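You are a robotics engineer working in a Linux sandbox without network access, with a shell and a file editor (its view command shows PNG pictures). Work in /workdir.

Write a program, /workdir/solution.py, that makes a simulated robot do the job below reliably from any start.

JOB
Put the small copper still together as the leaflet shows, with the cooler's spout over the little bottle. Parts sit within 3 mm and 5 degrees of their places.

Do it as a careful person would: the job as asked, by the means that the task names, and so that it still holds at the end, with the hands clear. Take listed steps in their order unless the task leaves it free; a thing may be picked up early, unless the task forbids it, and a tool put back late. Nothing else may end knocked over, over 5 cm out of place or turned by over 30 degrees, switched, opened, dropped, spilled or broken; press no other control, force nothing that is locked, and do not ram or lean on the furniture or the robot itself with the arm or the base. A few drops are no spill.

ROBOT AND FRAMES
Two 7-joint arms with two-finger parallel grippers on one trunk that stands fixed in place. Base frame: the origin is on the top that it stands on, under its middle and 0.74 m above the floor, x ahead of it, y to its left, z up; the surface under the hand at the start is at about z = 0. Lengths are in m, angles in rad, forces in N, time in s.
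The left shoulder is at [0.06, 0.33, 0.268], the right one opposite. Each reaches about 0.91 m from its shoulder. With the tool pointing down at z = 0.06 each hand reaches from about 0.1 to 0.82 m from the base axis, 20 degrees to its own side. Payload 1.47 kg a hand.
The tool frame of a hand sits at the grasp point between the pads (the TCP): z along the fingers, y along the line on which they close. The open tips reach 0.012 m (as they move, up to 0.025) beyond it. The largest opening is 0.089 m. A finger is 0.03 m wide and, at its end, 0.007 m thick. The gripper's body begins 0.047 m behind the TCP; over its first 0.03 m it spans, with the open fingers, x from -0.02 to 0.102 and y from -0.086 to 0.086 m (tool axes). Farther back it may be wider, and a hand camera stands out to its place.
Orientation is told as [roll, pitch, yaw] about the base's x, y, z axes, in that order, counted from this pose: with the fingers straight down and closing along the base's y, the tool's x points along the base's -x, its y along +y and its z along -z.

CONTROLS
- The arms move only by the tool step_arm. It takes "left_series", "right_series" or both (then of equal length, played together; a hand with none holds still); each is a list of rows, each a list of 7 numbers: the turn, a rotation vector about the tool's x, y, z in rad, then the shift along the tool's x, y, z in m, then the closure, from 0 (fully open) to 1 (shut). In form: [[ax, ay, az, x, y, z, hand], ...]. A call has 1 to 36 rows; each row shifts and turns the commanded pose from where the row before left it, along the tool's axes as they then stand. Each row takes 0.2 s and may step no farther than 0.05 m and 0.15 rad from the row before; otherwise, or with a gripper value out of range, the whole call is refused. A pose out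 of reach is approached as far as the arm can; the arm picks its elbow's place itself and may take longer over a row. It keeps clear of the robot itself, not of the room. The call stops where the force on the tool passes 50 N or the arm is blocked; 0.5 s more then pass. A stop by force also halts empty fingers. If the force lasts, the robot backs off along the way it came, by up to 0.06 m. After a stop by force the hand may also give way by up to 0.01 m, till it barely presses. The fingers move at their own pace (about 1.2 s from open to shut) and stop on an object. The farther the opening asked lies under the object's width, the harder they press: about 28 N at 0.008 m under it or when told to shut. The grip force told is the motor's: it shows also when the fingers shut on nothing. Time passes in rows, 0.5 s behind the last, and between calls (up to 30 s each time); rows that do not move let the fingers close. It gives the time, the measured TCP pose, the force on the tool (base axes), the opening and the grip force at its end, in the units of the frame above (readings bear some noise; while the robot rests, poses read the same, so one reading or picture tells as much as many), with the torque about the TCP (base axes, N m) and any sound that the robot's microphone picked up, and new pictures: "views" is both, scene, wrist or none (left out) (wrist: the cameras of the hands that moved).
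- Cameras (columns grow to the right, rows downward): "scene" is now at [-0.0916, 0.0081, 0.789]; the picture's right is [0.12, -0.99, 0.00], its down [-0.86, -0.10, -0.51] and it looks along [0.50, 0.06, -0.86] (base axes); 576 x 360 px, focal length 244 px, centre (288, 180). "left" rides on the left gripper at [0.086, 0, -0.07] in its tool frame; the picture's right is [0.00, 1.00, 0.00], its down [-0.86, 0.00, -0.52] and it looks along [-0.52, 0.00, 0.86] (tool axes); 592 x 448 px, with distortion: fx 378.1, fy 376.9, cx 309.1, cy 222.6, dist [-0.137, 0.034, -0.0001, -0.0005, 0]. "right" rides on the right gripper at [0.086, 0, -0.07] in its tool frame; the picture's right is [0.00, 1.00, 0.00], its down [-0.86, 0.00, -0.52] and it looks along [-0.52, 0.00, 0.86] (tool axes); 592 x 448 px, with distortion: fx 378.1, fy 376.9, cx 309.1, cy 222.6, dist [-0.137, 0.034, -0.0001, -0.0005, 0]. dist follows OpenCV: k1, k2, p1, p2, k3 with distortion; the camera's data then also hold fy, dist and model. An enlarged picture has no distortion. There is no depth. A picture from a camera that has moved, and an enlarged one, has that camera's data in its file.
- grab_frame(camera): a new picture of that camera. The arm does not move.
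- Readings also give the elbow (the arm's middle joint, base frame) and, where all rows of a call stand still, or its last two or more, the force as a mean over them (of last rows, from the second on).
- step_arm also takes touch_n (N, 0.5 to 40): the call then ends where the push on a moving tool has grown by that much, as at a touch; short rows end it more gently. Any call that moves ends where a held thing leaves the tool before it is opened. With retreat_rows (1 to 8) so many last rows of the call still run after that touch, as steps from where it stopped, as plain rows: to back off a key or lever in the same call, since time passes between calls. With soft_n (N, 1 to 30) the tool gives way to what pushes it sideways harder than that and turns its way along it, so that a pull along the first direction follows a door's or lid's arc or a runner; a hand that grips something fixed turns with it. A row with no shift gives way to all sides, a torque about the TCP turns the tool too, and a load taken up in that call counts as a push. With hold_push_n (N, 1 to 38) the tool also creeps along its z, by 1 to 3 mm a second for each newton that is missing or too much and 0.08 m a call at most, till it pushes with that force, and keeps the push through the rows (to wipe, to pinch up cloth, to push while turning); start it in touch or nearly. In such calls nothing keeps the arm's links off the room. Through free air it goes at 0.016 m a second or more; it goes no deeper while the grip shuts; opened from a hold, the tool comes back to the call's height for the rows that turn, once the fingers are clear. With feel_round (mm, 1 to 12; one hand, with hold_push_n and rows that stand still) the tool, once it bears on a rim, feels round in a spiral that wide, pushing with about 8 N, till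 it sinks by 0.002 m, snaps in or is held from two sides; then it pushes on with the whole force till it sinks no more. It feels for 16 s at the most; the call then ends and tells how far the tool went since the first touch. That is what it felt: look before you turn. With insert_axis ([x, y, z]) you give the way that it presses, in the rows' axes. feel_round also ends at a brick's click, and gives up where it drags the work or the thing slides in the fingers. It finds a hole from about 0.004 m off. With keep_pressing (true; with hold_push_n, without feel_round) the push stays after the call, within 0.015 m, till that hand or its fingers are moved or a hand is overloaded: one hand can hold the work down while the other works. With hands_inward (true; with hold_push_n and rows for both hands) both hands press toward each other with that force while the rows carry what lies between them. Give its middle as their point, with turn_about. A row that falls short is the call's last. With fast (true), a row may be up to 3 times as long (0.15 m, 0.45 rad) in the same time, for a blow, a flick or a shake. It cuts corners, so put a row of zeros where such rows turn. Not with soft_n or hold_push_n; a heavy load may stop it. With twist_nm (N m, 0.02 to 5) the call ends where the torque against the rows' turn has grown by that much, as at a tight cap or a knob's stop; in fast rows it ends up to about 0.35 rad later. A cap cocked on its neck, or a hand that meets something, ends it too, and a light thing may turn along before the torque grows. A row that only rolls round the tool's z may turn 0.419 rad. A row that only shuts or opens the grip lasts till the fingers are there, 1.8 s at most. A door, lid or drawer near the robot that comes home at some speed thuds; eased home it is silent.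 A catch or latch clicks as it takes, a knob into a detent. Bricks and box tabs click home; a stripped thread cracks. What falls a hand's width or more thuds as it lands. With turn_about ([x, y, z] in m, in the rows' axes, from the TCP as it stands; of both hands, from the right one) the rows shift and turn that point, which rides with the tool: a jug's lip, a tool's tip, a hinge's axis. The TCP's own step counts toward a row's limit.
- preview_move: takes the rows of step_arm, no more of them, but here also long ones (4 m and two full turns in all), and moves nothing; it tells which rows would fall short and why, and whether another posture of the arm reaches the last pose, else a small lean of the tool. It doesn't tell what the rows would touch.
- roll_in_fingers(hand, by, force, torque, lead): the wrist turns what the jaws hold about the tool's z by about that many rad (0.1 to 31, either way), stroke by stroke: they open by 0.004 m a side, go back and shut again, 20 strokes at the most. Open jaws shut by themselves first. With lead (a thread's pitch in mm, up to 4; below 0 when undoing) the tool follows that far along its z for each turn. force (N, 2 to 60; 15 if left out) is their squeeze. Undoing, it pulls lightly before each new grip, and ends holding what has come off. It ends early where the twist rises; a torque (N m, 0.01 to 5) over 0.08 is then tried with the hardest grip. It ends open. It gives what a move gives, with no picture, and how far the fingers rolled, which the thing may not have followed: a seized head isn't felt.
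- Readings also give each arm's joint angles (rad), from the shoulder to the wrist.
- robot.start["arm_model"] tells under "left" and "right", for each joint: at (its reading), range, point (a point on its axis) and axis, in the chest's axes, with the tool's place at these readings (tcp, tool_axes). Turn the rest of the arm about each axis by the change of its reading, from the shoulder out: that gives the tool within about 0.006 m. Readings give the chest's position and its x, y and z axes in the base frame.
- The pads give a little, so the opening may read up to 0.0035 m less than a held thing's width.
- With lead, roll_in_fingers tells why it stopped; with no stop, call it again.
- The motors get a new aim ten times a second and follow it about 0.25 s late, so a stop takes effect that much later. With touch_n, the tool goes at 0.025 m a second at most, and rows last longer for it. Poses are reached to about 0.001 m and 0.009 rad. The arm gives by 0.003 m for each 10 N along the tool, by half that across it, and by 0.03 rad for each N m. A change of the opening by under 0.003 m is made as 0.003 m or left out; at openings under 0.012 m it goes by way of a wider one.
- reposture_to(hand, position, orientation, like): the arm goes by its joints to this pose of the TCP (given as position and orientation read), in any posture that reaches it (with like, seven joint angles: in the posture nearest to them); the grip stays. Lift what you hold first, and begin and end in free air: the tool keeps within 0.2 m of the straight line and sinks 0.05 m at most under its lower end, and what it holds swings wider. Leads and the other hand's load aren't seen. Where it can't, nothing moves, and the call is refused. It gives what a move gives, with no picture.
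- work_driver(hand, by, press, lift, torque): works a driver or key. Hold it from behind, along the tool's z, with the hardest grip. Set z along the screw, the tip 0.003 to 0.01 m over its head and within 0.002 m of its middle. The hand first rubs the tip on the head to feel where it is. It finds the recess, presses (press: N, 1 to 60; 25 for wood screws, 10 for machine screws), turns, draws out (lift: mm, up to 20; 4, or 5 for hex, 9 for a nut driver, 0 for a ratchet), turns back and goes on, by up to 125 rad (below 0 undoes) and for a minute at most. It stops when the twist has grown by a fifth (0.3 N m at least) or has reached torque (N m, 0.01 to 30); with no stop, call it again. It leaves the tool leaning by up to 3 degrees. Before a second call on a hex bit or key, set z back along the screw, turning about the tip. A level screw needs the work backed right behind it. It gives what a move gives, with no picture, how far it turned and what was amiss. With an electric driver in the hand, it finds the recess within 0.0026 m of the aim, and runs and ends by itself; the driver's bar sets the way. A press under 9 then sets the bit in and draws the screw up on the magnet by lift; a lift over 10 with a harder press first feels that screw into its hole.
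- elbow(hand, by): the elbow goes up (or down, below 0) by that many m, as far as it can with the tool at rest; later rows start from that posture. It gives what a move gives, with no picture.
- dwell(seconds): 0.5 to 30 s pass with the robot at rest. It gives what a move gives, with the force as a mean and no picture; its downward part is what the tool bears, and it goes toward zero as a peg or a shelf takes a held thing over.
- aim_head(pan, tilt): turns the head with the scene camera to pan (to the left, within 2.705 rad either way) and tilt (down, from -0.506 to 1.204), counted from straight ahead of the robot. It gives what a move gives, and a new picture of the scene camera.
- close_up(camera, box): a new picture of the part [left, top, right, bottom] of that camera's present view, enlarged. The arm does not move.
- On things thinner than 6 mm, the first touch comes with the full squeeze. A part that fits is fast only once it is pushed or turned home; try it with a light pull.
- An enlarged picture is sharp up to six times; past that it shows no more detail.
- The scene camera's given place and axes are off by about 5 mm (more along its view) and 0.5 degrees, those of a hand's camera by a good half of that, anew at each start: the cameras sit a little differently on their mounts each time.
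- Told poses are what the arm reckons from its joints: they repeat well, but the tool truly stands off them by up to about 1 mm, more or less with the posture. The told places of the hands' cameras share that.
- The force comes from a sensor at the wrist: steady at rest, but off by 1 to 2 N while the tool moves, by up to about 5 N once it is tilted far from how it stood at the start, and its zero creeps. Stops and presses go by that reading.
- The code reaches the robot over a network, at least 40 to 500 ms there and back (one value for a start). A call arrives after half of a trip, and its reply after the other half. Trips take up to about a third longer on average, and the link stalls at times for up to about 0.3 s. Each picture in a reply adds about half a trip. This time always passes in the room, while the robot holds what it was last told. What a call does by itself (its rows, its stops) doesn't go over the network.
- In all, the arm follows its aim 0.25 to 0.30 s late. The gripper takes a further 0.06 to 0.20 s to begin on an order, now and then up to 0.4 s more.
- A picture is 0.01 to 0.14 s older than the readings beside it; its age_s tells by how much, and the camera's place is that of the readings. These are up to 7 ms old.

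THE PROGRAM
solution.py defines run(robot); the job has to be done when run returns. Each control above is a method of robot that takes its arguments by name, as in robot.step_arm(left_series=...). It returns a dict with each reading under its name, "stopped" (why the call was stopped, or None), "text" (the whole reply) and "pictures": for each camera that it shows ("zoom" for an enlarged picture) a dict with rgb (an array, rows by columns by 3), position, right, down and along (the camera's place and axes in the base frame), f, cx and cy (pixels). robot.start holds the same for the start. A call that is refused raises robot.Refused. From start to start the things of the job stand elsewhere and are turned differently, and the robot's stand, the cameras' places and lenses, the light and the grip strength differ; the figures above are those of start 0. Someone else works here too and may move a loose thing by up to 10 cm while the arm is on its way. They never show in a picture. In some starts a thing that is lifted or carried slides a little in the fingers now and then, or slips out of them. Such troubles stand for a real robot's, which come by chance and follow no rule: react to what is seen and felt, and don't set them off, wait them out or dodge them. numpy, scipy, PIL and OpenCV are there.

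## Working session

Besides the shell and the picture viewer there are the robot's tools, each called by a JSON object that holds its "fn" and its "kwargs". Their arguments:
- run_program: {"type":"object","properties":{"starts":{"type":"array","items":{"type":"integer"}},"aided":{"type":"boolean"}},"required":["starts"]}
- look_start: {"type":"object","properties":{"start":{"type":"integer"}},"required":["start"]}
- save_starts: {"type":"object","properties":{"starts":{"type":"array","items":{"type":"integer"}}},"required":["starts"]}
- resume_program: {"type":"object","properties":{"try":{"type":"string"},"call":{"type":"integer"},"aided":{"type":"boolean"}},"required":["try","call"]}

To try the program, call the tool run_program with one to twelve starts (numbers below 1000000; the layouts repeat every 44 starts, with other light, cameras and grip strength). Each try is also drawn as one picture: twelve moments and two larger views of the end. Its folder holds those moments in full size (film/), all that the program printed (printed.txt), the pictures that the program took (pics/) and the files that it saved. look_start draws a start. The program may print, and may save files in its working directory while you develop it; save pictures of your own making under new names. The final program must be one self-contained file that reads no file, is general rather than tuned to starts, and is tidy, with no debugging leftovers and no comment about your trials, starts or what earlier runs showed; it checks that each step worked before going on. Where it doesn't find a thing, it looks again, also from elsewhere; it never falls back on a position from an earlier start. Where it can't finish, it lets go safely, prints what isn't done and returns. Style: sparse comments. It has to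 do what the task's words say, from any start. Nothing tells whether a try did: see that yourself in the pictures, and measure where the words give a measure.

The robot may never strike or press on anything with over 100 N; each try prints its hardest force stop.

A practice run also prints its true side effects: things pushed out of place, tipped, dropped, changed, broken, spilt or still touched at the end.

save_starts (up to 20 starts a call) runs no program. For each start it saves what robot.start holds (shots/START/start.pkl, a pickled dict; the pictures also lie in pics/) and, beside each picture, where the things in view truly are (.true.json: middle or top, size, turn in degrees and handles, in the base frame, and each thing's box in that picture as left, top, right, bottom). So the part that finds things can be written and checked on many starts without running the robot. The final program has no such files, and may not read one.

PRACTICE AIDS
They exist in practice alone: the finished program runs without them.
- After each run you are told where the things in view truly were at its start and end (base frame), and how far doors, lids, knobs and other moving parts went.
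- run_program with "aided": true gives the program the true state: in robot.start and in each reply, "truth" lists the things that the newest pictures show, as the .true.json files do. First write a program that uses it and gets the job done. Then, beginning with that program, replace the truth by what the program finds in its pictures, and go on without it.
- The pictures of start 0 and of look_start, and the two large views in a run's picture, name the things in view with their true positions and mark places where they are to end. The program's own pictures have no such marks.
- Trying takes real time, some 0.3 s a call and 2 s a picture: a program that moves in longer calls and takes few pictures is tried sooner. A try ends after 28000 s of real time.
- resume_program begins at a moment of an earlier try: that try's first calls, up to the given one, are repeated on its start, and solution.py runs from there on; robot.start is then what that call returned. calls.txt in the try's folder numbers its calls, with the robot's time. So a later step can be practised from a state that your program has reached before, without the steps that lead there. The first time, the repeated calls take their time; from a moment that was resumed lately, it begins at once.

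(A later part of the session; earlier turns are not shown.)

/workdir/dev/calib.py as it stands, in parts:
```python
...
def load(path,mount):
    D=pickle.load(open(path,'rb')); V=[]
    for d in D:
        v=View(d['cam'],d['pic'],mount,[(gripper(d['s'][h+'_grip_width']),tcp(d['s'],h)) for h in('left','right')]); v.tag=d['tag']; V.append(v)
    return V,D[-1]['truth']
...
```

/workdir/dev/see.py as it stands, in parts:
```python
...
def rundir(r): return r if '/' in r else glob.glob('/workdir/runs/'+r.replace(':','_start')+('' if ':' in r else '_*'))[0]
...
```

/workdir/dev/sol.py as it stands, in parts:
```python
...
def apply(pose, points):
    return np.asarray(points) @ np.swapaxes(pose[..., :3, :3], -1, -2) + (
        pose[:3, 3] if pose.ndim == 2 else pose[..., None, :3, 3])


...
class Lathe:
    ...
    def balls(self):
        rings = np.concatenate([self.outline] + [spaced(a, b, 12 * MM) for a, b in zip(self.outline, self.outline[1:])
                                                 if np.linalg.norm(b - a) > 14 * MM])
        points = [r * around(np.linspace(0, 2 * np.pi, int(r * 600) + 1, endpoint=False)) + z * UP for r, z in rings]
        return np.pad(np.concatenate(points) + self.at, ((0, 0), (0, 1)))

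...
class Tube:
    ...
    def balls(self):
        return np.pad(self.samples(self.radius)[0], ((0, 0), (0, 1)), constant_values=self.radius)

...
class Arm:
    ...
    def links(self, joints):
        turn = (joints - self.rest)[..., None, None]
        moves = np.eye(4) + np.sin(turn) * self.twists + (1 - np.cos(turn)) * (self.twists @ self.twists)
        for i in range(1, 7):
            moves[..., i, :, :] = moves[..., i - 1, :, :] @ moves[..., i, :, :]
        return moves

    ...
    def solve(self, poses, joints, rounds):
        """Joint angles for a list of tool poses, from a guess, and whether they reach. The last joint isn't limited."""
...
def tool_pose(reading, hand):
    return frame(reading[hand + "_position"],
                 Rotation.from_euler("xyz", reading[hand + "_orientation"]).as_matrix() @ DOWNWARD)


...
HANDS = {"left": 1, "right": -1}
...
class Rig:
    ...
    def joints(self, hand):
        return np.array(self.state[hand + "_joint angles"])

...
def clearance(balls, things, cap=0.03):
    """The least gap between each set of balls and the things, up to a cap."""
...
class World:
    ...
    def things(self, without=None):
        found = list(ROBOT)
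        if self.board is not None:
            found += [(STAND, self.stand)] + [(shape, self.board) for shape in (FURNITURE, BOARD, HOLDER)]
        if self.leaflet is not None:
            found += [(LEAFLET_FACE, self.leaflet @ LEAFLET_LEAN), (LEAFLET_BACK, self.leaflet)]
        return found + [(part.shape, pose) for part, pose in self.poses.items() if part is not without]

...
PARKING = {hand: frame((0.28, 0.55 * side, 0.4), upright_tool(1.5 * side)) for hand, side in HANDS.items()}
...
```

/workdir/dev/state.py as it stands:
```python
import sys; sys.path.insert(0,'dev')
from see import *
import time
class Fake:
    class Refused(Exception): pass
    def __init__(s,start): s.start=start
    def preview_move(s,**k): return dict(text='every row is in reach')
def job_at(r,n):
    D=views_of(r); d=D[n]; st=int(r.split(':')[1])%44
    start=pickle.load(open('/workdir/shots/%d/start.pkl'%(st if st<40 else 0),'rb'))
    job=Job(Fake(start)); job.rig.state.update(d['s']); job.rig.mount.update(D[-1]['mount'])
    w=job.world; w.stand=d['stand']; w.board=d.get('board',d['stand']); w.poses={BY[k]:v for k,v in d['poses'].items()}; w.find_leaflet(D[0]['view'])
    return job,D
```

```bash
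cd /workdir; grep -n -B14 -A10 "blocked" runs/018_start2/log.txt | cut -c1-220; echo; grep -n -B12 -A12 "51.3" runs/018_start1/log.txt | cut -c1-220
```

```text
164- 834 142       STOP step_arm stopped in row 16 (left hand): TOUCH
165- 834 142     go l 17 {'touch_n': 4} (310 74 259) lean 0 to -68 cam 15 off [-0.4 -0.7  5.8] mm [ 0.3 -0.4  0.2] deg F [0.1 0.3 1.7] w17.3 SHORT
166- 834 142   lower -0.2 [-0.4 -0.7 -0.2] mm [ 0.3 -0.4  0.2] deg F [0.1 0.3 1.7]
167- 837 143     grip l 38 ->37.6 F [ 0.  -0.3  1. ]
168- 840 144     go l 2 {'touch_n': 12} (309 73 340) lean 1 to -97 cam 15 off [-0.1  0.6 -0.1] mm [-0.1 -0.  -0.1] deg F [ 0.1 -0.2  1.2] w37.6 
169- 848 146     go l 20  (280 550 400) lean 0 to -180 cam -94 off [ 0.2  0.5 -1.2] mm [-0.2  0.1 -0.1] deg F [ 0.  -0.3  1.1] w37.6 
170- 850 147   refine #41 head sup 0.26 0.51 (309.8 73.6 182.3) tilt 0.0 to 95 moved [ 0.2 -1.1  0.2] mm [-0.3  0.4 -0. ] deg  |err [ 0.8 -0.4  0.3] tilt 0 yaw -180.0
171- 850 147 PUT head True misfit 0.35 [-0.2 -1.   0. ] mm [ 0.  -0.  60.2] deg
172- 851 148 stock STAND 0.63 0.8 pipe 0.97 cool 0.95 bott 0.73 head 0.89 | undone 3
173- 858 148 PLAN bottle 7s l w28 c1.8 pick (141 -205 47) lean 15 to 105 cam 105 place (266 -55 71) lean 15 to 180 cam 180
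174- 860 149     grip l 48 ->47.7 F [ 0.  -0.2  1. ]
175- 868 150     go l 29  (136 -187 120) lean 15 to 105 cam 105 off [ 2.2  0.7 -2.6] mm [ 0.3 -0.2  0.2] deg F [-0.2 -0.2  1.2] w47.7 
176- 870 151   refine #44 bottle sup 0.51 0.47 (141.1 -208.0 0.0) tilt 0.0 to -152 moved [-1.1  0.4  0. ] mm [-0.  0. -0.] deg  |err [-0.9 -0.   0. ] tilt 0 yaw 72.0
177- 874 152     go l 1  (136 -189 110) lean 15 to 105 cam 105 off [ 0.1 -0.8  1.2] mm [-0.1  0.2  0.3] deg F [ 0.  -0.2  1.1] w47.7 
178: 881 153       STOP step_arm stopped in row 2 (left hand): the arm was blocked (forearm on something outside)
179- 881 153     go l 2 {'touch_n': 5} (140 -205 47) lean 15 to 105 cam 105 off [ 1.8  4.8 49.6] mm [-1.5 -0.7  0. ] deg F [-0.3 -0.2  1.5] w47.7 SHORT
180- 883 154     grip l 48 ->47.7 F [-0.3 -0.3  1.3]
181- 887 155     go l 2 {'touch_n': 12} (137 -180 169) lean 17 to 105 cam 105 off [-0.4  0.7  0.4] mm [0. 0. 0.] deg F [-0.1 -0.4  1.1] w47.7 
182- 895 156     go l 27  (280 550 400) lean 0 to -180 cam -94 off [-1.3  0.7 -1. ] mm [-0.1 -0.2  0.2] deg F [ 0.  -0.2  1.1] w47.7 
183- 897 157 stock STAND 0.63 0.7 pipe 0.97 cool 0.96 bott 0.72 head 0.89 | undone 3
184- 903 157 PLAN bottle 6s l w16 c2.6 pick (144 -206 73) lean 15 to 30 cam 30 place (266 -54 97) lean 15 to 150 cam 150
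185- 905 158     grip l 36 ->35.5 F [ 0.2 -0.1  1.2]
186- 911 159     go l 28  (161 -197 145) lean 15 to 30 cam 30 off [-1.9  0.6 -0. ] mm [ 0.2  0.2 -0.4] deg F [ 0.3 -0.3  0.6] w35.5 
187- 913 160   refine #46 bottle sup 0.41 0.51 (141.5 -207.5 0.0) tilt 0.0 to -121 moved [0.4 0.5 0. ] mm [0. 0. 0.] deg  |err [-0.5  0.5  0. ] tilt 0 yaw 72.0
188- 915 161     go l 1  (159 -198 135) lean 15 to 30 cam 30 off [-0.1 -0.1 -0.5] mm [-0.1 -0.2  0.1] deg F [ 0.3 -0.8  0.6] w35.5 

180- 896 152   refine #42 bottle sup 0.60 0.53 (317.8 -106.5 26.2) tilt 0.5 to 169 moved [-0.5 -0.6  1.2] mm [ 0.  -0.4  0. ] deg  |err [-0.5 -0.5  2.2] tilt 0 yaw -46.0
181- 896 152 PUT bottle True misfit 0.92 [-0.9 -1.3  2.2] mm [   0.7   -0.2 -165.1] deg
182- 898 153 stock STAND 0.56 0.2 pipe 0.96 cool 1.05 bott 1.13 head 0.75 | undone 3
183- 904 153 PLAN bottle 6s r w16 c1.6 pick (317 -106 99) lean 0 to 169 cam -0 place (319 -105 97) lean 0 to -180 cam -0
184- 905 154     grip r 36 ->36.0 F [0.2 0.1 0.4]
185- 909 155     go r 20  (317 -106 174) lean 0 to 169 cam -0 off [ 0.2 -0.4 -0.4] mm [ 0.   0.1 -0.1] deg F [-0.1 -0.1  0.6] w36.0 
186- 911 156   refine #45 bottle sup 0.44 0.67 (318.4 -106.8 24.0) tilt 0.0 to -178 moved [ 0.7 -0.3 -2.2] mm [ 0.1  0.5 -0. ] deg  |err [ 0.4 -0.8 -0. ] tilt 0 yaw -46.0
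187- 912 157     go r 1  (318 -107 162) lean 0 to -175 cam -0 off [ 0.5 -0.4 -0.2] mm [-0.1  0.  -0. ] deg F [-0.1 -0.1  0.6] w36.0 
188- 916 158     go r 2 {'touch_n': 5} (318 -107 97) lean 0 to 177 cam -0 off [-0.1  0.4  0.5] mm [-0.1  0.  -0. ] deg F [ 0.1 -0.2  0.4] w36.0 
189- 919 159     grip r 0 ->16.0 F [0.2 0.1 0.6]
190- 921 160     go r 1  (318 -106 128) lean 0 to 90 cam -0 off [-0.6 -0.5 -0.5] mm [0. 0. 0.] deg F [-0.2  0.2 -0.3] w15.6 
191- 925 161     go r 6  (319 -105 127) lean 0 to -180 cam -0 off [0.7 0.2 0.4] mm [-0.1  0.  -0.2] deg F [ 0.1 -0.3  0.1] w15.6 
192: 927 162   gauge #46 bottle sup 0.40 in tool [-51.3   0.3 -23.3] mm [ -0. -57.   0.] deg  |err [-25.8  -0.4  10.1] tilt 1 yaw -46.0
193- 927 162   seat [ 0.4 -0.6  0. ] mm [0. 0. 0.] deg
194- 934 163     go r 8  (305 -106 124) lean 57 to 180 cam -0 off [-0.4  0.  -0.4] mm [ 0.2  0.1 -0.1] deg F [-1.4  1.7 -1.8] w15.6 
195- 937 164     go r 1 {'touch_n': 5} (305 -106 113) lean 57 to 180 cam -0 off [0.2 0.4 0.2] mm [ 0.3 -0.5  0.1] deg F [ 1.2  2.3 -0.6] w15.6 
196- 945 165       STOP step_arm stopped in row 14 (right hand): TOUCH
197- 945 165     go r 17 {'touch_n': 4} (305 -106 88) lean 57 to 180 cam -0 off [-0.5  0.3  8.7] mm [-0.3  0.3  0.1] deg F [0.  1.9 0.3] w15.6 SHORT
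198- 945 165   lower 2.7 [-0.5  0.3  2.7] mm [-0.3  0.3  0.1] deg F [0.  1.9 0.3]
199- 948 166     grip r 36 ->35.5 F [ 1.1  2.2 -0.3]
200- 953 167     go r 2 {'touch_n': 12} (243 -105 138) lean 57 to 180 cam 0 off [-0.3 -0.8 -0.1] mm [0. 0. 0.] deg F [ 1.3  2.3 -0.4] w35.5 
201- 962 169     go r 21  (280 -550 400) lean 0 to -180 cam 94 off [ 1.  -0.6 -1.6] mm [0.3 0.  0.1] deg F [0.1 0.  0.4] w35.5 
202- 964 170   refine #47 bottle sup 0.37 0.27 (310.9 -110.0 26.8) tilt 13.9 to 14 moved [-7.4 -4.2  0.2] mm [-3.2 13.2 -0.1] deg  |err [-1.2 -0.2  9.9] tilt 97 yaw -94.0
203- 964 170 PUT bottle True misfit inf lost
204- 970 172     go l 14  (300 204 419) lean 14 to 90 cam -90 off [-0.1  0.3  0.3] mm [0.3 0.1 0. ] deg F [-0.4  0.1  0.3] w47.6 
--
359-1578 328     go r 16  (330 32 361) lean 14 to -90 cam 90 off [0.3 0.8 0.1] mm [-0.1  0.  -0.2] deg F [ 0.3 -0.7 -0.8] w37.6 
360-1583 330     go r 17  (263 -35 361) lean 14 to -0 cam 180 off [-0.6 -0.5 -0.1] mm [ 0.1 -0.1  0.1] deg F [ 0.4 -0.2  0. ] w37.6 
361-1589 332     go r 19  (280 -550 400) lean 0 to -180 cam 94 off [-0.3  0.3  0.7] mm [-0.2 -0.  -0.1] deg F [ 0.7  0.  -0.2] w37.6 
362-1589 332 search ['pipe'] views [98, 99, 100, 101, 102, 103, 104, 105, 106]
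363-1594 332   found pipe (480.0 -318.9 22.0) tilt 90.3 to -74 score 0.86  |err [ 1.7 -0.3  0.8] tilt 98 yaw 107.0
364-1594 332 stock STAND 0.60 1.2 cool 0.95 bott 1.13 head 0.68 | undone 1
365-1605 332 PLAN pipe 11s None
366-1627 334     go l 14  (300 204 419) lean 14 to 90 cam -90 off [-1.  -0.5  1.4] mm [-0.1 -0.1 -0. ] deg F [-0.1  0.2 -0.7] w35.5 
367-1631 336     go l 16  (396 -45 361) lean 14 to 172 cam -8 off [ 0.4 -0.5 -0.2] mm [ 0.1 -0.2 -0. ] deg F [-0.1 -0.1 -0.3] w35.5 
368-1637 338     go l 16  (330 -102 361) lean 14 to 90 cam -90 off [0.3 0.4 0.6] mm [-0.1  0.  -0.1] deg F [ 0.4 -0.2 -0.3] w35.5 
369-1642 340     go l 17  (263 -35 361) lean 14 to -0 cam 180 off [-0.2  0.5  0.3] mm [-0.1  0.1  0.2] deg F [ 0.5 -0.5 -0.3] w35.5 
370-1648 342     go l 20  (280 550 400) lean 0 to -180 cam -94 off [ 0.9 -0.1 -0.5] mm [ 0.   0.  -0.3] deg F [0.3 0.1 0.1] w35.5 
371:1651 343     go r 14  (300 -227 419) lean 14 to -90 cam 90 off [ 0.2 -0.3  0.2] mm [0.1 0.2 0.2] deg F [ 0.3 -0.5 -0.6] w37.6 
372-1656 345     go r 16  (396 -26 361) lean 14 to -172 cam 8 off [ 1.  -0.4  0.1] mm [-0.1  0.2 -0.3] deg F [0.7 0.2 0. ] w37.6 
373-1661 347     go r 16  (330 32 361) lean 14 to -90 cam 90 off [-0.5 -0.   0.2] mm [0.3 0.  0.1] deg F [ 0.6 -0.4 -0.6] w37.6 
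374-1667 349     go r 17  (263 -35 361) lean 14 to -0 cam 180 off [ 0.7 -0.4 -0.3] mm [-0.3  0.  -0. ] deg F [0.8 0.  0. ] w37.6 
375-1675 351     go r 19  (280 -550 400) lean 0 to -180 cam 94 off [ 0.1 -0.5 -1.6] mm [ 0.3 -0.2  0.3] deg F [0.9 0.2 0.3] w37.6 
376-1675 351 search ['pipe'] views [107, 108, 109, 110, 111, 112, 113, 114, 115]
377-1681 351   found pipe (480.1 -318.7 22.1) tilt 90.2 to -74 score 0.85  |err [ 1.7 -0.1  1. ] tilt 98 yaw 107.0
378-1681 351 stock STAND 0.61 1.2 cool 0.95 bott 1.12 head 0.68 | undone 1
379-1681 351 end t 999.8
```

```bash
cd /workdir; cat > /tmp/q.py <<'E'
import sys; sys.path.insert(0,'dev')
from state import *
job,D=job_at('018:2',44)
rig=job.rig; arm=rig.arms['left']; j=rig.joints('left'); print(j, D[44]['s']['left_elbow'])
np.set_printoptions(precision=0)
b=arm.balls(j)
for x,l in zip(b,arm.link):
    gaps=[(clearance(x[None],[t],0.2)*1e3) for t in job.world.things()]
    k=int(np.argmin(gaps)); print(l,x*1e3,'%d %.0f'%(k,gaps[k]))
print([p.name for p in job.world.poses])
E
python3 /tmp/q.py; grep -n "" runs/018_start2/calls.txt | sed -n 150,160p | cut -c1-250; ls runs/018_start2/film
```

```text
[ 0.1  1.5  1.7  2.1 -1.6  1.5 -2.2] [0.34, 0.235, 0.3012]
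0 [ 54. 290. 268.  56.] 0 -82
0 [ 60. 330. 268.  56.] 0 -106
0 [ 66. 370. 268.  56.] 0 -82
2 [ 80. 323. 270.  64.] 0 -105
2 [120. 310. 275.  64.] 0 -66
2 [160. 296. 280.  64.] 0 -24
2 [200. 283. 284.  64.] 0 18
2 [240. 269. 289.  64.] 0 60
2 [280. 255. 294.  64.] 0 103
2 [320. 242. 298.  64.] 15 101
3 [334. 214. 304.  62.] 15 80
3 [322. 171. 311.  62.] 15 44
3 [309. 128. 318.  62.] 15 24
3 [297.  86. 325.  62.] 15 11
3 [276.  48. 331.  50.] 15 46
3 [246.  14. 335.  50.] 15 66
3 [216. -19. 339.  50.] 15 100
3 [187. -53. 344.  50.] 1 128
4 [142. -44. 337.  45.] 1 88
4 [172. -70. 346.  45.] 1 122
4 [201. -95. 354.  45.] 1 158
5 [ 120. -123.  367.   45.] 1 108
5 [ 123. -133.  325.   45.] 1 104
5 [ 127. -144.  283.   45.] 0 87
['pipe', 'cooler', 'bottle', 'burner', 'drum', 'boiler', 'column', 'head']
150:150 358.2 s step_arm
151:151 361.7 s step_arm
152:152 364.0 s step_arm
153:153 365.1 s step_arm
154:154 365.7 s preview_move
155:155 372.4 s step_arm
156:156 372.7 s close_up
157:157 374.3 s step_arm
158:158 375.4 s step_arm
159:159 380.6 s step_arm
160:160 382.3 s step_arm
00_0s.png
01_18s.png
02_54s.png
03_107s.png
04_139s.png
05_199s.png
06_252s.png
07_375s.png
08_466s.png
09_581s.png
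10_813s.png
11_881s.png
```

View /workdir/runs/018_start2/film.png

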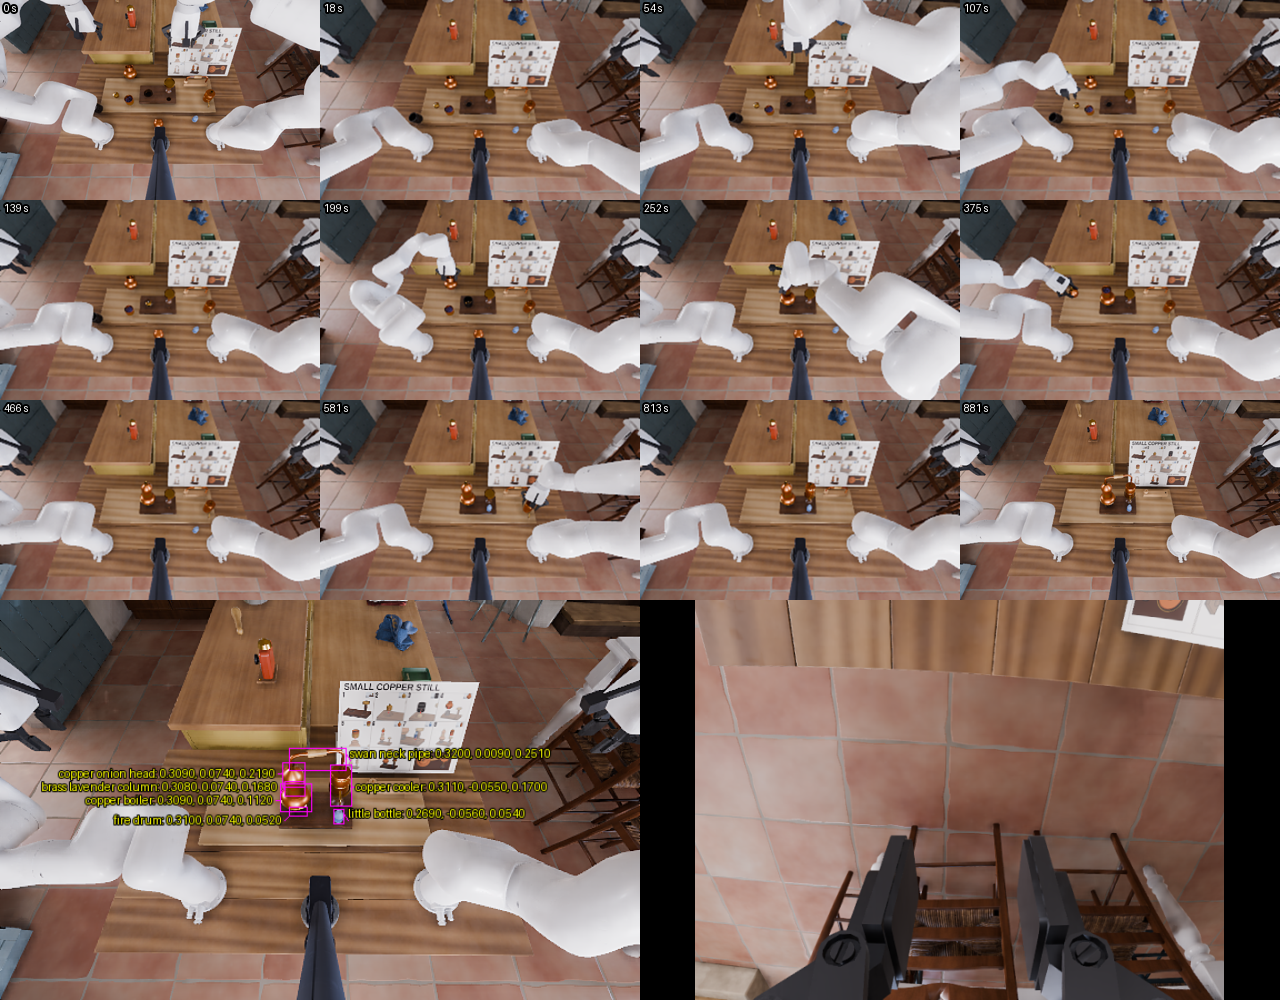

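```bash
cd /workdir; cat > /tmp/q.py <<'E'
import sys; sys.path.insert(0,'dev')
from state import *
np.set_printoptions(precision=1,suppress=True,linewidth=200)
for r in sys.argv[1:]:
    D=pickle.load(open(rundir(r)+'/views.pkl','rb')); st=int(r.split(':')[1])
    start=pickle.load(open('/workdir/shots/%d/start.pkl'%st,'rb'))
    arms={h:Arm(start,h) for h in HANDS}
    print('==',r)
    for h in HANDS:
        last=None
        for n,d in enumerate(D):
            s=d['s']; j=np.array(s[h+'_joint angles'])
            if last is not None and np.abs(j-last).max()<0.1: continue
            last=j; T=tool_pose(s,h); a=arms[h]
            (m,),ok=a.solve(T[None],a.rest,30); em=apply(a.links(m)[2],a.points[3])
            park=np.linalg.norm(T[:3,3]-PARKING[h][:3,3])<.02
            print(h[0],n,'P' if park else ' ',(T[:3,3]*1e3).round(),j,'elbow',(np.array(s[h+'_elbow'])*1e3).round(),'model',(em*1e3).round(),m[:3])
E
python3 /tmp/q.py 018:2 | cut -c1-170
```

```text
== 018:2
l 0 P [280. 550. 400.] [-2.4  1.   2.4  2.  -0.6  2.  -1.6] elbow [-88. 507. 455.] model [-79. 529. 440.] [-2.3  1.1  2.4]
l 1   [300. 219. 419.] [-2.3  0.8  2.8  2.1 -0.   1.6 -1. ] elbow [-49. 470. 507.] model [ 63. 564. 453.] [-1.7  1.1  2.6]
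l 2   [396.   3. 361.] [-1.8  0.2  2.7  1.9 -0.3  1.2  0.8] elbow [ 79. 350. 564.] model [124. 379. 555.] [-1.2  0.3  2.2]
l 3   [330. -55. 362.] [-1.5  0.3  2.4  1.9 -0.   1.2 -0.6] elbow [ 97. 363. 561.] model [187. 403. 527.] [-0.8  0.6  2.1]
l 4   [263.  13. 361.] [-1.2  0.4  2.3  1.9 -0.1  1.6 -2. ] elbow [128. 387. 552.] model [223. 412. 503.] [-0.7  0.7  2.1]
l 5 P [282. 550. 400.] [-2.1  1.2  2.5  1.9 -0.8  2.2 -1.4] elbow [-53. 564. 414.] model [-76. 530. 442.] [-2.3  1.1  2.4]
l 9   [302. 281. 140.] [-2.4  0.8  2.6  2.9 -0.4  1.   0.8] elbow [-61. 467. 503.] model [ 12. 594. 397.] [-1.9  1.2  2.2]
l 10   [311.  74. 105.] [-1.8  0.2  2.6  2.6 -0.2  0.7  1.2] elbow [ 83. 347. 564.] model [243. 479. 449.] [-0.9  0.9  1.8]
l 11   [310.  74. 147.] [-1.8  0.3  2.6  2.6 -0.2  0.9  1.2] elbow [ 79. 381. 561.] model [232. 488. 452.] [-1.   1.   1.9]
l 12 P [277. 549. 401.] [-1.7  1.5  2.7  1.9 -0.9  2.6 -1.1] elbow [ 51. 619. 338.] model [-81. 529. 439.] [-2.3  1.1  2.4]
l 14   [220. 421. 120.] [-2.6  1.5  1.9  2.8 -0.8  1.7  0.6] elbow [-163.  525.  295.] model [-167.  496.  364.] [-2.7  1.3  1.9]
l 15   [313.  77. 103.] [-1.   0.8  1.7  2.5 -0.7  1.   1.7] elbow [213. 473. 480.] model [243. 502. 428.] [-1.   1.   1.7]
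l 16   [330.  87. 142.] [-1.1  0.8  1.8  2.4 -0.6  1.1  1.7] elbow [198. 488. 480.] model [229. 513. 431.] [-1.   1.   1.8]
l 17 P [279. 549. 402.] [-1.4  1.6  2.8  1.8 -1.   2.7 -0.9] elbow [113. 619. 316.] model [-79. 529. 440.] [-2.3  1.1  2.4]
l 19   [487. 206. 162.] [-0.8  1.7  2.1  2.  -1.4  2.1 -2. ] elbow [295. 511. 242.] model [226. 510. 438.] [-1.   1.   1.6]
l 20   [305.  72. 183.] [-0.6  1.3  2.   2.4 -1.2  1.9 -0.8] elbow [312. 454. 366.] model [183. 452. 511.] [-1.   0.7  2.1]
l 21   [286.  62. 227.] [-0.6  1.2  2.1  2.4 -1.1  1.9 -0.7] elbow [311. 437. 388.] model [182. 453. 510.] [-1.   0.7  2.3]
l 22 P [276. 550. 400.] [-1.6  1.5  2.7  1.8 -1.   2.6 -1. ] elbow [ 76. 622. 325.] model [-82. 528. 439.] [-2.3  1.1  2.4]
l 29   [120.   8. 115.] [-1.3  0.3  2.6  2.7 -0.1  0.8  1.5] elbow [ 99. 370. 560.] model [272. 393. 467.] [-0.5  0.9  1.9]
l 30   [366. 228.  83.] [-1.4  1.1  1.8  2.6 -1.2  1.3 -0.3] elbow [157. 567. 419.] model [126. 513. 494.] [-1.5  0.7  1.8]
l 31   [366. 223. 129.] [-1.4  1.1  1.9  2.6 -1.   1.4 -0.3] elbow [148. 565. 428.] model [112. 525. 487.] [-1.5  0.8  2. ]
l 32 P [280. 552. 399.] [-1.8  1.4  2.6  1.9 -0.9  2.4 -1.2] elbow [ 20. 613. 352.] model [-80. 529. 440.] [-2.3  1.1  2.4]
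l 34   [360. 314.  65.] [-2.2  1.7  1.2  2.5 -0.7  1.2 -1.5] elbow [-71. 591. 208.] model [-18. 604. 353.] [-2.   1.2  1.2]
l 35   [367. 306.  80.] [-1.8  0.6  1.4  2.6  0.1  0.9  1. ] elbow [ 71. 514. 502.] model [ 26. 607. 373.] [-1.9  1.2  1.5]
l 36   [382. 353. 105.] [-1.8  0.6  1.4  2.4  0.1  1.1  1. ] elbow [ 67. 501. 512.] model [ 20. 605. 375.] [-1.9  1.2  1.5]
l 37 P [281. 550. 400.] [-1.9  1.4  2.6  1.9 -0.9  2.4 -1.2] elbow [ -2. 603. 369.] model [-78. 530. 441.] [-2.3  1.1  2.4]
l 39   [367. 297. 170.] [-2.1  0.7  2.3  2.6 -0.6  1.1  0.9] elbow [  2. 492. 511.] model [ 55. 588. 417.] [-1.8  1.1  2.1]
l 40   [311.  75. 296.] [-1.8  0.5  2.7  2.2 -0.2  1.3  1.3] elbow [ 65. 426. 550.] model [225. 484. 462.] [-0.9  1.   2.2]
l 41   [309.  73. 340.] [-1.7  0.5  2.7  2.1 -0.2  1.5  1.3] elbow [ 68. 421. 551.] model [229. 469. 471.] [-0.9  0.9  2.3]
l 42 P [280. 550. 399.] [-1.6  1.5  2.7  1.8 -1.   2.6 -1. ] elbow [ 79. 622. 325.] model [-78. 529. 440.] [-2.3  1.1  2.4]
l 44   [ 139. -186.  117.] [ 0.1  1.5  1.7  2.1 -1.6  1.5 -2.2] elbow [340. 235. 301.] model [275. 248. 457.] [0.1 0.8 1.4]
l 45 P [279. 551. 399.] [-1.6  1.5  2.7  1.8 -1.   2.6 -1. ] elbow [ 74. 622. 325.] model [-81. 529. 439.] [-2.3  1.1  2.4]
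l 46   [ 159. -196.  145.] [-1.4 -0.3  2.6  2.   0.5  0.9  1.5] elbow [ 57. 194. 533.] model [308. 247. 410.] [0.1 1.1 1.5]
l 47   [267. -54. 126.] [-1.4  0.1  2.5  2.5 -0.4  0.5 -2.2] elbow [ 88. 310. 564.] model [230. 369. 510.] [-0.5  0.6  1.7]
l 49   [250. -46. 169.] [-1.3  0.3  2.5  2.5 -0.5  0.7 -2.1] elbow [ 99. 355. 562.] model [207. 387. 521.] [-0.7  0.6  1.9]
l 50 P [280. 549. 401.] [-2.3  1.1  2.4  1.9 -0.7  2.1 -1.5] elbow [-74. 538. 434.] model [-79. 529. 440.] [-2.3  1.1  2.4]
l 52   [249. -57. 149.] [-1.3  0.1  2.5  2.4 -0.4  0.8 -1.7] elbow [ 84. 302. 563.] model [141. 322. 554.] [-0.6  0.3  1.8]
l 53   [266. -56. 101.] [-1.4 -0.1  2.6  2.4 -0.4  0.6 -1.7] elbow [ 78. 266. 558.] model [ 70. 263. 558.] [-1.  -0.1  2.2]
l 54   [246. -56. 145.] [-1.3  0.1  2.5  2.4 -0.4  0.8 -1.6] elbow [ 85. 306. 564.] model [133. 322. 557.] [-0.6  0.2  1.9]
l 55 P [281. 549. 400.] [-2.1  1.2  2.5  1.9 -0.8  2.2 -1.4] elbow [-49. 570. 407.] model [-78. 530. 441.] [-2.3  1.1  2.4]
l 70   [299. 221. 418.] [-2.   0.9  2.7  2.1 -0.2  1.7 -0.8] elbow [  3. 529. 482.] model [ 61. 564. 452.] [-1.7  1.1  2.6]
l 71   [397.   6. 362.] [-1.7  0.2  2.6  1.9 -0.3  1.2  0.8] elbow [ 81. 354. 564.] model [125. 381. 554.] [-1.2  0.4  2.2]
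l 72   [330. -53. 362.] [-1.5  0.3  2.5  1.9 -0.   1.2 -0.6] elbow [ 97. 365. 561.] model [187. 405. 527.] [-0.9  0.6  2.1]
l 73   [264.  16. 361.] [-1.2  0.4  2.3  1.9 -0.1  1.6 -2. ] elbow [124. 386. 553.] model [223. 414. 502.] [-0.7  0.7  2.1]
l 74 P [280. 550. 401.] [-2.2  1.2  2.5  1.9 -0.8  2.1 -1.4] elbow [-57. 561. 415.] model [-78. 529. 441.] [-2.3  1.1  2.4]
l 78   [512. 286. 325.] [-2.   0.5  2.3  2.1 -0.4  1.1  0.1] elbow [ 53. 444. 543.] model [ 90. 517. 498.] [-1.7  0.8  2.1]
l 79   [197. 337. 321.] [-2.2  1.2  2.6  2.4 -0.3  2.  -2.1] elbow [-71. 560. 405.] model [-45. 582. 387.] [-2.1  1.3  2.6]
l 80   [170.  45. 324.] [-1.7  0.7  2.9  2.4  0.   1.3 -0.9] elbow [ 52. 493. 517.] model [175. 512. 473.] [-1.1  1.   2.5]
l 81 P [279. 551. 398.] [-2.   1.3  2.5  1.9 -0.8  2.3 -1.3] elbow [-32. 586. 388.] model [-80. 529. 440.] [-2.3  1.1  2.4]
l 90   [346. 143. 391.] [-2.1  0.5  2.7  2.  -0.1  1.5  1.9] elbow [ 24. 429. 547.] model [180. 520. 463.] [-1.2  1.   2.4]
l 91 P [279. 550. 400.] [-1.6  1.5  2.7  1.8 -1.   2.6 -1. ] elbow [ 75. 622. 326.] model [-80. 529. 440.] [-2.3  1.1  2.4]
r 0 P [ 280. -550.  400.] [ 0.2 -0.7 -0.6  2.  -0.4  1.7 -2. ] elbow [ -88. -385.  520.] model [ -74. -345.  534.] [-0.1 -0.6 -0.5]
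r 5   [ 300. -211.  419.] [ 0.3 -0.7 -0.   2.1  0.2  1.7 -1.3] elbow [ -89. -372.  523.] model [ -75. -413.  520.] [ 0.5 -0.7 -0.1]
r 6   [396.  22. 362.] [-0.2 -0.2  1.   1.9  0.1  1.2  0.6] elbow [  27. -279.  559.] model [  67. -317.  565.] [ 0.8 -0.1  0.1]
r 7   [330.  79. 361.] [ 0.1 -0.2  0.8  1.9  0.3  1.2 -0.8] elbow [  43. -296.  563.] model [  69. -318.  565.] [ 0.9 -0.1 -0. ]
r 8   [264.  12. 362.] [ 0.3 -0.2  0.6  1.8  0.3  1.7 -2.3] elbow [  45. -305.  564.] model [  67. -324.  566.] [ 1.  -0.1 -0. ]
r 9 P [ 282. -550.  402.] [-0.3 -0.6 -0.3  2.  -0.2  1.7 -2.2] elbow [ -49. -306.  544.] model [ -72. -346.  535.] [-0.1 -0.6 -0.5]
r 24   [247. 169. 132.] [-0.7 -0.8  1.7  2.1  1.1  0.9 -0.7] elbow [ -79. -158.  468.] model [ 100. -234.  547.] [1.1 0.2 0.1]
r 25   [310.  72. 220.] [-0.4 -0.6  1.3  2.3  0.8  1.  -0.6] elbow [ -66. -217.  513.] model [  62. -321.  566.] [ 0.9 -0.1  0.1]
r 26   [298.  56. 261.] [-0.3 -0.7  1.1  2.2  0.8  1.1 -0.6] elbow [ -86. -235.  509.] model [  41. -348.  565.] [ 0.9 -0.3  0.1]
r 27 P [ 279. -550.  399.] [-0.2 -0.6 -0.4  2.  -0.2  1.7 -2.2] elbow [ -65. -328.  538.] model [ -74. -345.  534.] [-0.1 -0.6 -0.5]
r 57   [ 302. -313.  144.] [ 0.2 -0.5 -0.3  2.7  0.   1.1 -2.6] elbow [ -35. -366.  548.] model [ -35. -374.  547.] [ 0.3 -0.5 -0.3]
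r 58   [332. -58. 212.] [ 0.5 -0.2  0.1  2.3  0.3  1.2 -2.1] elbow [  52. -327.  566.] model [  61. -339.  566.] [ 0.8 -0.2 -0.1]
r 59   [350. -69. 255.] [ 0.5 -0.2  0.1  2.2  0.3  1.3 -2.1] elbow [  53. -329.  566.] model [  60. -341.  566.] [ 0.8 -0.2 -0.2]
r 60 P [ 279. -549.  401.] [ 0.  -0.6 -0.5  2.  -0.3  1.7 -2.1] elbow [ -80. -355.  530.] model [ -76. -345.  533.] [-0.1 -0.6 -0.5]
r 62   [ 389. -235.  188.] [-0.7 -0.6  0.9  2.5  0.5  1.1  1.4] elbow [ -23. -215.  530.] model [  13. -380.  558.] [ 0.6 -0.4 -0.3]
r 63   [318.  11. 337.] [-0.6 -0.6  1.1  1.9  0.6  1.6  1.9] elbow [ -44. -202.  516.] model [  64. -331.  566.] [ 1.  -0.2 -0.1]
r 66   [ 391. -236.  168.] [-0.6 -0.6  0.8  2.6  0.5  1.   1.4] elbow [ -18. -226.  536.] model [  13. -380.  558.] [ 0.6 -0.4 -0.3]
r 67   [ 390. -240.  220.] [-0.6 -0.6  0.7  2.5  0.5  1.2  1.4] elbow [ -32. -223.  530.] model [  -4. -390.  552.] [ 0.6 -0.5 -0.3]
r 68 P [ 281. -549.  401.] [ 0.  -0.6 -0.5  2.  -0.3  1.7 -2.1] elbow [ -79. -360.  530.] model [ -73. -346.  534.] [-0.1 -0.6 -0.5]
r 74   [ 300. -211.  419.] [ 0.1 -0.7  0.1  2.1  0.3  1.7 -1.4] elbow [ -95. -347.  522.] model [ -76. -414.  519.] [ 0.5 -0.7 -0.1]
r 75   [396.  24. 360.] [-0.5 -0.4  1.1  1.8  0.2  1.2  0.5] elbow [   8. -252.  550.] model [  69. -315.  565.] [ 0.8 -0.1  0.1]
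r 76   [330.  82. 361.] [-0.1 -0.2  0.9  1.8  0.3  1.2 -0.8] elbow [  39. -288.  562.] model [  71. -316.  565.] [ 0.9 -0.1 -0. ]
r 77   [262.  15. 361.] [ 0.1 -0.2  0.7  1.8  0.3  1.7 -2.3] elbow [  39. -297.  563.] model [  68. -322.  566.] [ 1.  -0.1 -0. ]
r 78 P [ 280. -550.  400.] [-0.5 -0.5 -0.2  2.  -0.1  1.6 -2.3] elbow [ -43. -292.  545.] model [ -75. -345.  533.] [-0.1 -0.6 -0.5]
r 81   [ 513. -277.  324.] [-0.5 -0.3  0.5  2.1  0.3  1.1 -0.4] elbow [  31. -283.  560.] model [  34. -352.  564.] [ 0.3 -0.3 -0.2]
r 82   [ 197. -330.  323.] [ 0.1 -1.  -0.1  2.5 -0.   1.9 -2.8] elbow [-152. -363.  474.] model [-148. -403.  469.] [ 0.3 -1.  -0.2]
r 83   [169. -21. 324.] [-0.  -0.9  0.7  2.3  0.8  1.7 -1.7] elbow [-151. -293.  475.] model [  -9. -443.  535.] [ 1.  -0.6  0. ]
r 84   [ 391. -234.  188.] [-0.3 -0.4  0.5  2.5  0.2  1.  -1.5] elbow [ -13. -285.  553.] model [   8. -367.  559.] [ 0.5 -0.4 -0.2]
r 85   [318.   9. 338.] [-0.2 -0.3  0.9  1.9  0.3  1.4 -1. ] elbow [   0. -275.  554.] model [  59. -330.  566.] [ 0.9 -0.2  0. ]
r 86   [319.  10. 378.] [-0.2 -0.3  0.9  1.8  0.2  1.6 -1. ] elbow [  15. -279.  558.] model [  63. -325.  566.] [ 0.9 -0.2  0. ]
r 87 P [ 279. -549.  401.] [-0.2 -0.6 -0.4  2.  -0.2  1.7 -2.2] elbow [ -62. -319.  539.] model [ -76. -345.  533.] [-0.1 -0.6 -0.5]
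r 91   [ 349. -114.  392.] [-0.9 -0.9  0.8  1.9  0.8  1.9  1.2] elbow [ -29. -141.  480.] model [  19. -393.  556.] [ 0.8 -0.4 -0.2]
```

```bash
cd /workdir; cat > /tmp/q2.py <<'E'
import sys; sys.path.insert(0,'dev')
from state import *
np.set_printoptions(precision=1,suppress=True,linewidth=200)
for st in range(40):
    s=pickle.load(open('/workdir/shots/%d/start.pkl'%st,'rb'))
    print(st,*[np.array(s[h+'_joint angles']) for h in HANDS])
print(np.array(s['arm_model']['left']['range']).T.round(2).tolist(),np.array(s['arm_model']['right']['range']).T.round(2).tolist())
for r in sorted(glob.glob('runs/01[678]_*')):
    try: D=pickle.load(open(r+'/views.pkl','rb'))
    except Exception: continue
    st=int(r.split('start')[1])
    start=pickle.load(open('/workdir/shots/%d/start.pkl'%st,'rb')); out=[]
    for h in HANDS:
        J=np.array([d['s'][h+'_joint angles'] for d in D]); E=np.array([d['s'][h+'_elbow'] for d in D])
        out.append('%s J3 %.1f..%.1f J1 %.1f..%.1f zmin %.0f'%(h[0],J[:,2].min(),J[:,2].max(),J[:,0].min(),J[:,0].max(),E[:,2].min()*1e3))
    print(r,*out)
E
python3 /tmp/q2.py
```

```text
0 [ 0.7 -0.4 -0.3  2.3 -0.1  1.2 -2.7] [ 1.4 -0.4 -0.9  2.2 -0.3  1.2 -2.5]
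1 [ 0.4 -0.1  0.   2.   0.   1.2 -2.7] [ 1.3 -0.6 -0.8  2.1 -0.4  1.5 -2.4]
2 [-1.5  0.9  2.   1.9 -0.8  1.6 -2.6] [ 0.8 -0.3 -0.1  1.9 -0.   1.5 -2.5]
3 [ 0.7 -0.3 -0.3  2.2 -0.1  1.2 -2.7] [ 1.1 -0.5 -0.4  2.2 -0.2  1.4 -2.4]
4 [ 1.4 -0.8 -0.8  2.1 -0.5  1.6 -2.3] [ 0.8 -0.3 -0.2  2.2 -0.1  1.3 -2.5]
5 [ 1.1 -0.5 -0.4  2.2 -0.2  1.4 -2.4] [ 1.4 -0.4 -0.9  2.1 -0.3  1.3 -2.4]
6 [ 1.4 -0.9 -0.8  2.3 -0.6  1.6 -2.3] [-0.1  0.4  0.7  1.5 -0.2  1.3 -2.5]
7 [ 1.4 -0.8 -0.8  2.1 -0.5  1.7 -2.3] [ 0.8 -0.2 -0.1  1.9 -0.   1.4 -2.5]
8 [ 0.7 -0.4 -0.3  2.2 -0.1  1.4 -2.7] [ 1.8 -0.6 -1.4  1.7 -0.6  1.5 -2.7]
9 [ 1.1 -0.6 -0.4  2.2 -0.2  1.5 -2.4] [ 0.9 -0.4 -0.3  2.2 -0.1  1.3 -2.5]
10 [ 0.6 -0.4 -0.3  2.3 -0.1  1.3 -2.7] [ 1.  -0.5 -0.4  2.1 -0.2  1.5 -2.4]
11 [ 0.9 -0.6 -0.3  2.1 -0.2  1.5 -2.5] [ 1.  -0.4 -0.4  2.1 -0.1  1.5 -2.4]
12 [-0.7 -0.6  0.5  2.3  0.3  1.3  2.8] [ 0.5  0.1  0.2  1.7 -0.   1.3 -2.5]
13 [ 1.2 -0.9 -0.9  2.3 -0.6  1.5 -2.6] [ 0.2  0.1  0.4  1.5 -0.   1.5 -2.6]
14 [ 1.1 -0.6 -0.9  2.1 -0.5  1.4 -2.8] [ 0.6 -0.2  0.1  1.9  0.   1.4 -2.4]
15 [ 1.2 -0.6 -0.7  2.2 -0.4  1.4 -2.5] [ 0.9 -0.3 -0.2  2.1 -0.1  1.4 -2.5]
16 [ 1.1 -0.6 -0.4  2.2 -0.2  1.5 -2.4] [ 1.4 -0.6 -0.8  2.1 -0.4  1.4 -2.4]
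17 [ 0.5 -0.1  0.   2.   0.   1.2 -2.6] [ 1.3 -0.7 -0.8  2.3 -0.5  1.4 -2.4]
18 [-0.8 -0.5  0.3  2.1  0.2  1.5  2.6] [ 0.8  0.1  0.1  1.6 -0.   1.4 -2.3]
19 [ 0.9 -0.5 -0.7  2.2 -0.4  1.4 -2.8] [ 0.6 -0.2  0.1  2.   0.   1.3 -2.5]
20 [ 0.7 -0.3 -0.3  2.2 -0.1  1.3 -2.7] [ 1.4 -0.4 -0.9  2.1 -0.3  1.3 -2.4]
21 [ 0.7 -0.4 -0.3  2.2 -0.1  1.3 -2.7] [ 1.4 -0.4 -0.9  2.1 -0.3  1.4 -2.4]
22 [ 0.7 -0.2 -0.2  2.1 -0.   1.3 -2.7] [ 1.4 -0.6 -0.8  2.1 -0.4  1.5 -2.4]
23 [ 1.1 -0.6 -0.4  2.2 -0.2  1.5 -2.4] [ 0.5 -0.1 -0.   2.  -0.   1.2 -2.6]
24 [-0.6 -0.3 -0.3  2.2 -0.1  1.2  2.3] [ 0.7 -0.1 -0.2  2.  -0.   1.2 -2.6]
25 [ 0.7 -0.4 -0.3  2.2 -0.1  1.3 -2.7] [ 0.8 -0.3 -0.2  2.1 -0.1  1.4 -2.5]
26 [ 0.6 -0.2  0.1  2.   0.   1.3 -2.5] [-1.1 -0.4  0.7  2.1  0.3  1.3  2.7]
27 [ 1.1 -0.8 -0.7  2.3 -0.5  1.5 -2.6] [ 0.6 -0.2  0.1  2.1  0.   1.2 -2.5]
28 [ 1.2 -0.7 -0.7  2.1 -0.4  1.6 -2.6] [ 0.4  0.1  0.2  1.6 -0.   1.5 -2.5]
29 [ 0.7 -0.3  0.1  1.9  0.   1.5 -2.3] [-1.5 -0.3  0.5  2.1  0.2  1.3  2. ]
30 [ 0.8 -0.2 -0.1  2.1 -0.   1.3 -2.5] [ 1.1 -0.7 -0.4  2.2 -0.3  1.6 -2.4]
31 [ 0.6 -0.4 -0.3  2.3 -0.1  1.2 -2.7] [ 1.4 -0.4 -0.9  2.2 -0.3  1.2 -2.4]
32 [-0.5 -0.3  0.2  2.2  0.1  1.3  2.8] [ 0.5  0.1  0.2  1.7 -0.   1.3 -2.4]
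33 [-0.6 -0.3  0.2  2.   0.1  1.5  2.7] [ 0.8  0.1  0.1  1.6 -0.   1.4 -2.3]
34 [ 0.7 -0.3 -0.3  2.1 -0.1  1.3 -2.7] [ 1.5 -0.3 -0.9  2.1 -0.3  1.2 -2.5]
35 [ 1.1 -0.5 -0.4  2.1 -0.2  1.5 -2.4] [ 1.  -0.4 -0.3  2.  -0.1  1.5 -2.4]
36 [ 0.7 -0.3 -0.3  2.1 -0.1  1.3 -2.7] [ 1.3 -0.7 -0.8  2.2 -0.5  1.5 -2.4]
37 [-1.  -0.3  0.5  1.9  0.1  1.5  2.6] [ 0.7  0.3  0.1  1.6 -0.   1.3 -2.4]
38 [ 0.9 -0.6 -0.3  2.2 -0.2  1.6 -2.5] [ 1.  -0.4 -0.3  2.2 -0.1  1.3 -2.4]
39 [ 0.6 -0.7 -0.3  2.2 -0.2  1.5 -2.8] [ 0.7 -0.1  0.1  1.9  0.   1.4 -2.4]
[[-3.05, -2.02, -3.05, -0.05, -3.05, -1.66, -3.05], [3.05, 2.06, 3.05, 3.16, 3.05, 3.11, 3.05]] [[-3.05, -2.02, -3.05, -0.05, -3.05, -1.66, -3.05], [3.05, 2.06, 3.05, 3.16, 3.05, 3.11, 3.05]]
runs/016_start0 l J3 -0.5..2.7 J1 -2.9..0.2 zmin 223 r J3 -0.7..1.3 J1 -0.7..0.6 zmin 483
runs/016_start1 l J3 -0.5..1.3 J1 -1.4..0.1 zmin 315 r J3 -0.7..1.9 J1 -1.2..0.8 zmin 362
runs/016_start2 l J3 1.8..2.8 J1 -2.6..-0.5 zmin 240 r J3 -0.6..1.7 J1 -0.9..0.3 zmin 424
runs/016_start25 l J3 -0.7..1.2 J1 -0.9..1.5 zmin 406 r J3 -0.6..2.7 J1 -2.4..0.7 zmin 263
runs/016_start34 l J3 -0.7..1.5 J1 -1.8..0.6 zmin 256 r J3 -0.7..1.4 J1 -1.3..0.6 zmin 257
runs/016_start38 l J3 -0.7..1.5 J1 -1.8..1.2 zmin 405 r J3 -0.7..1.7 J1 -0.9..1.4 zmin 400
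runs/016_start5 l J3 -0.7..1.0 J1 -0.7..0.7 zmin 491 r J3 -0.7..2.7 J1 -2.1..0.7 zmin 396
runs/016_start8 l J3 -0.6..2.8 J1 -2.2..0.7 zmin 335 r J3 -0.7..2.7 J1 -2.1..0.7 zmin 344
runs/017_start1 l J3 -0.7..1.3 J1 -0.9..1.3 zmin 457 r J3 -0.7..2.1 J1 -1.1..1.7 zmin 406
runs/017_start10 l J3 -0.5..0.9 J1 -0.4..0.3 zmin 464 r J3 -0.7..0.7 J1 -0.3..0.4 zmin 469
runs/017_start15 l J3 -1.5..1.4 J1 -1.0..2.1 zmin 350 r J3 -0.7..1.4 J1 -1.4..1.0 zmin 376
runs/017_start2 l J3 1.2..2.9 J1 -2.8..-0.6 zmin 211 r J3 -0.7..1.7 J1 -0.8..1.4 zmin 446
runs/017_start25 l J3 -0.6..1.7 J1 -0.9..0.9 zmin 464 r J3 -0.7..2.0 J1 -1.0..0.6 zmin 439
runs/017_start38 l J3 -0.7..1.1 J1 -1.5..0.9 zmin 386 r J3 -1.3..1.6 J1 -0.9..1.6 zmin 411
runs/017_start4 l J3 -0.7..0.9 J1 -0.4..0.9 zmin 466 r J3 -0.6..1.9 J1 -1.1..0.3 zmin 395
runs/017_start5 l J3 -0.7..0.6 J1 -0.1..1.7 zmin 365 r J3 -0.7..0.9 J1 0.0..1.1 zmin 461
runs/018_start1 l J3 -1.8..2.1 J1 -1.3..1.9 zmin 316 r J3 -1.7..1.9 J1 -0.9..2.5 zmin 212
runs/018_start10 l J3 -0.7..1.6 J1 -1.3..1.0 zmin 367 r J3 -0.7..2.0 J1 -1.1..0.4 zmin 452
runs/018_start11 l J3 -2.0..0.6 J1 -0.1..1.4 zmin 352 r J3 -0.7..1.4 J1 -0.8..1.4 zmin 486
runs/018_start15 l J3 -0.7..1.4 J1 -1.0..1.0 zmin 400 r J3 -0.6..1.5 J1 -1.0..0.6 zmin 452
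runs/018_start16 l J3 -0.7..1.8 J1 -0.9..0.7 zmin 415 r J3 -0.7..1.9 J1 -0.8..0.7 zmin 478
runs/018_start18 l J3 -2.9..0.4 J1 -0.4..2.4 zmin 308 r J3 -0.6..2.6 J1 -2.1..0.5 zmin 349
runs/018_start19 l J3 -1.6..0.7 J1 -0.4..1.9 zmin 380 r J3 -0.9..2.6 J1 -1.2..1.7 zmin 375
runs/018_start2 l J3 1.2..2.9 J1 -2.6..0.1 zmin 208 r J3 -0.6..1.7 J1 -0.9..0.5 zmin 468
```

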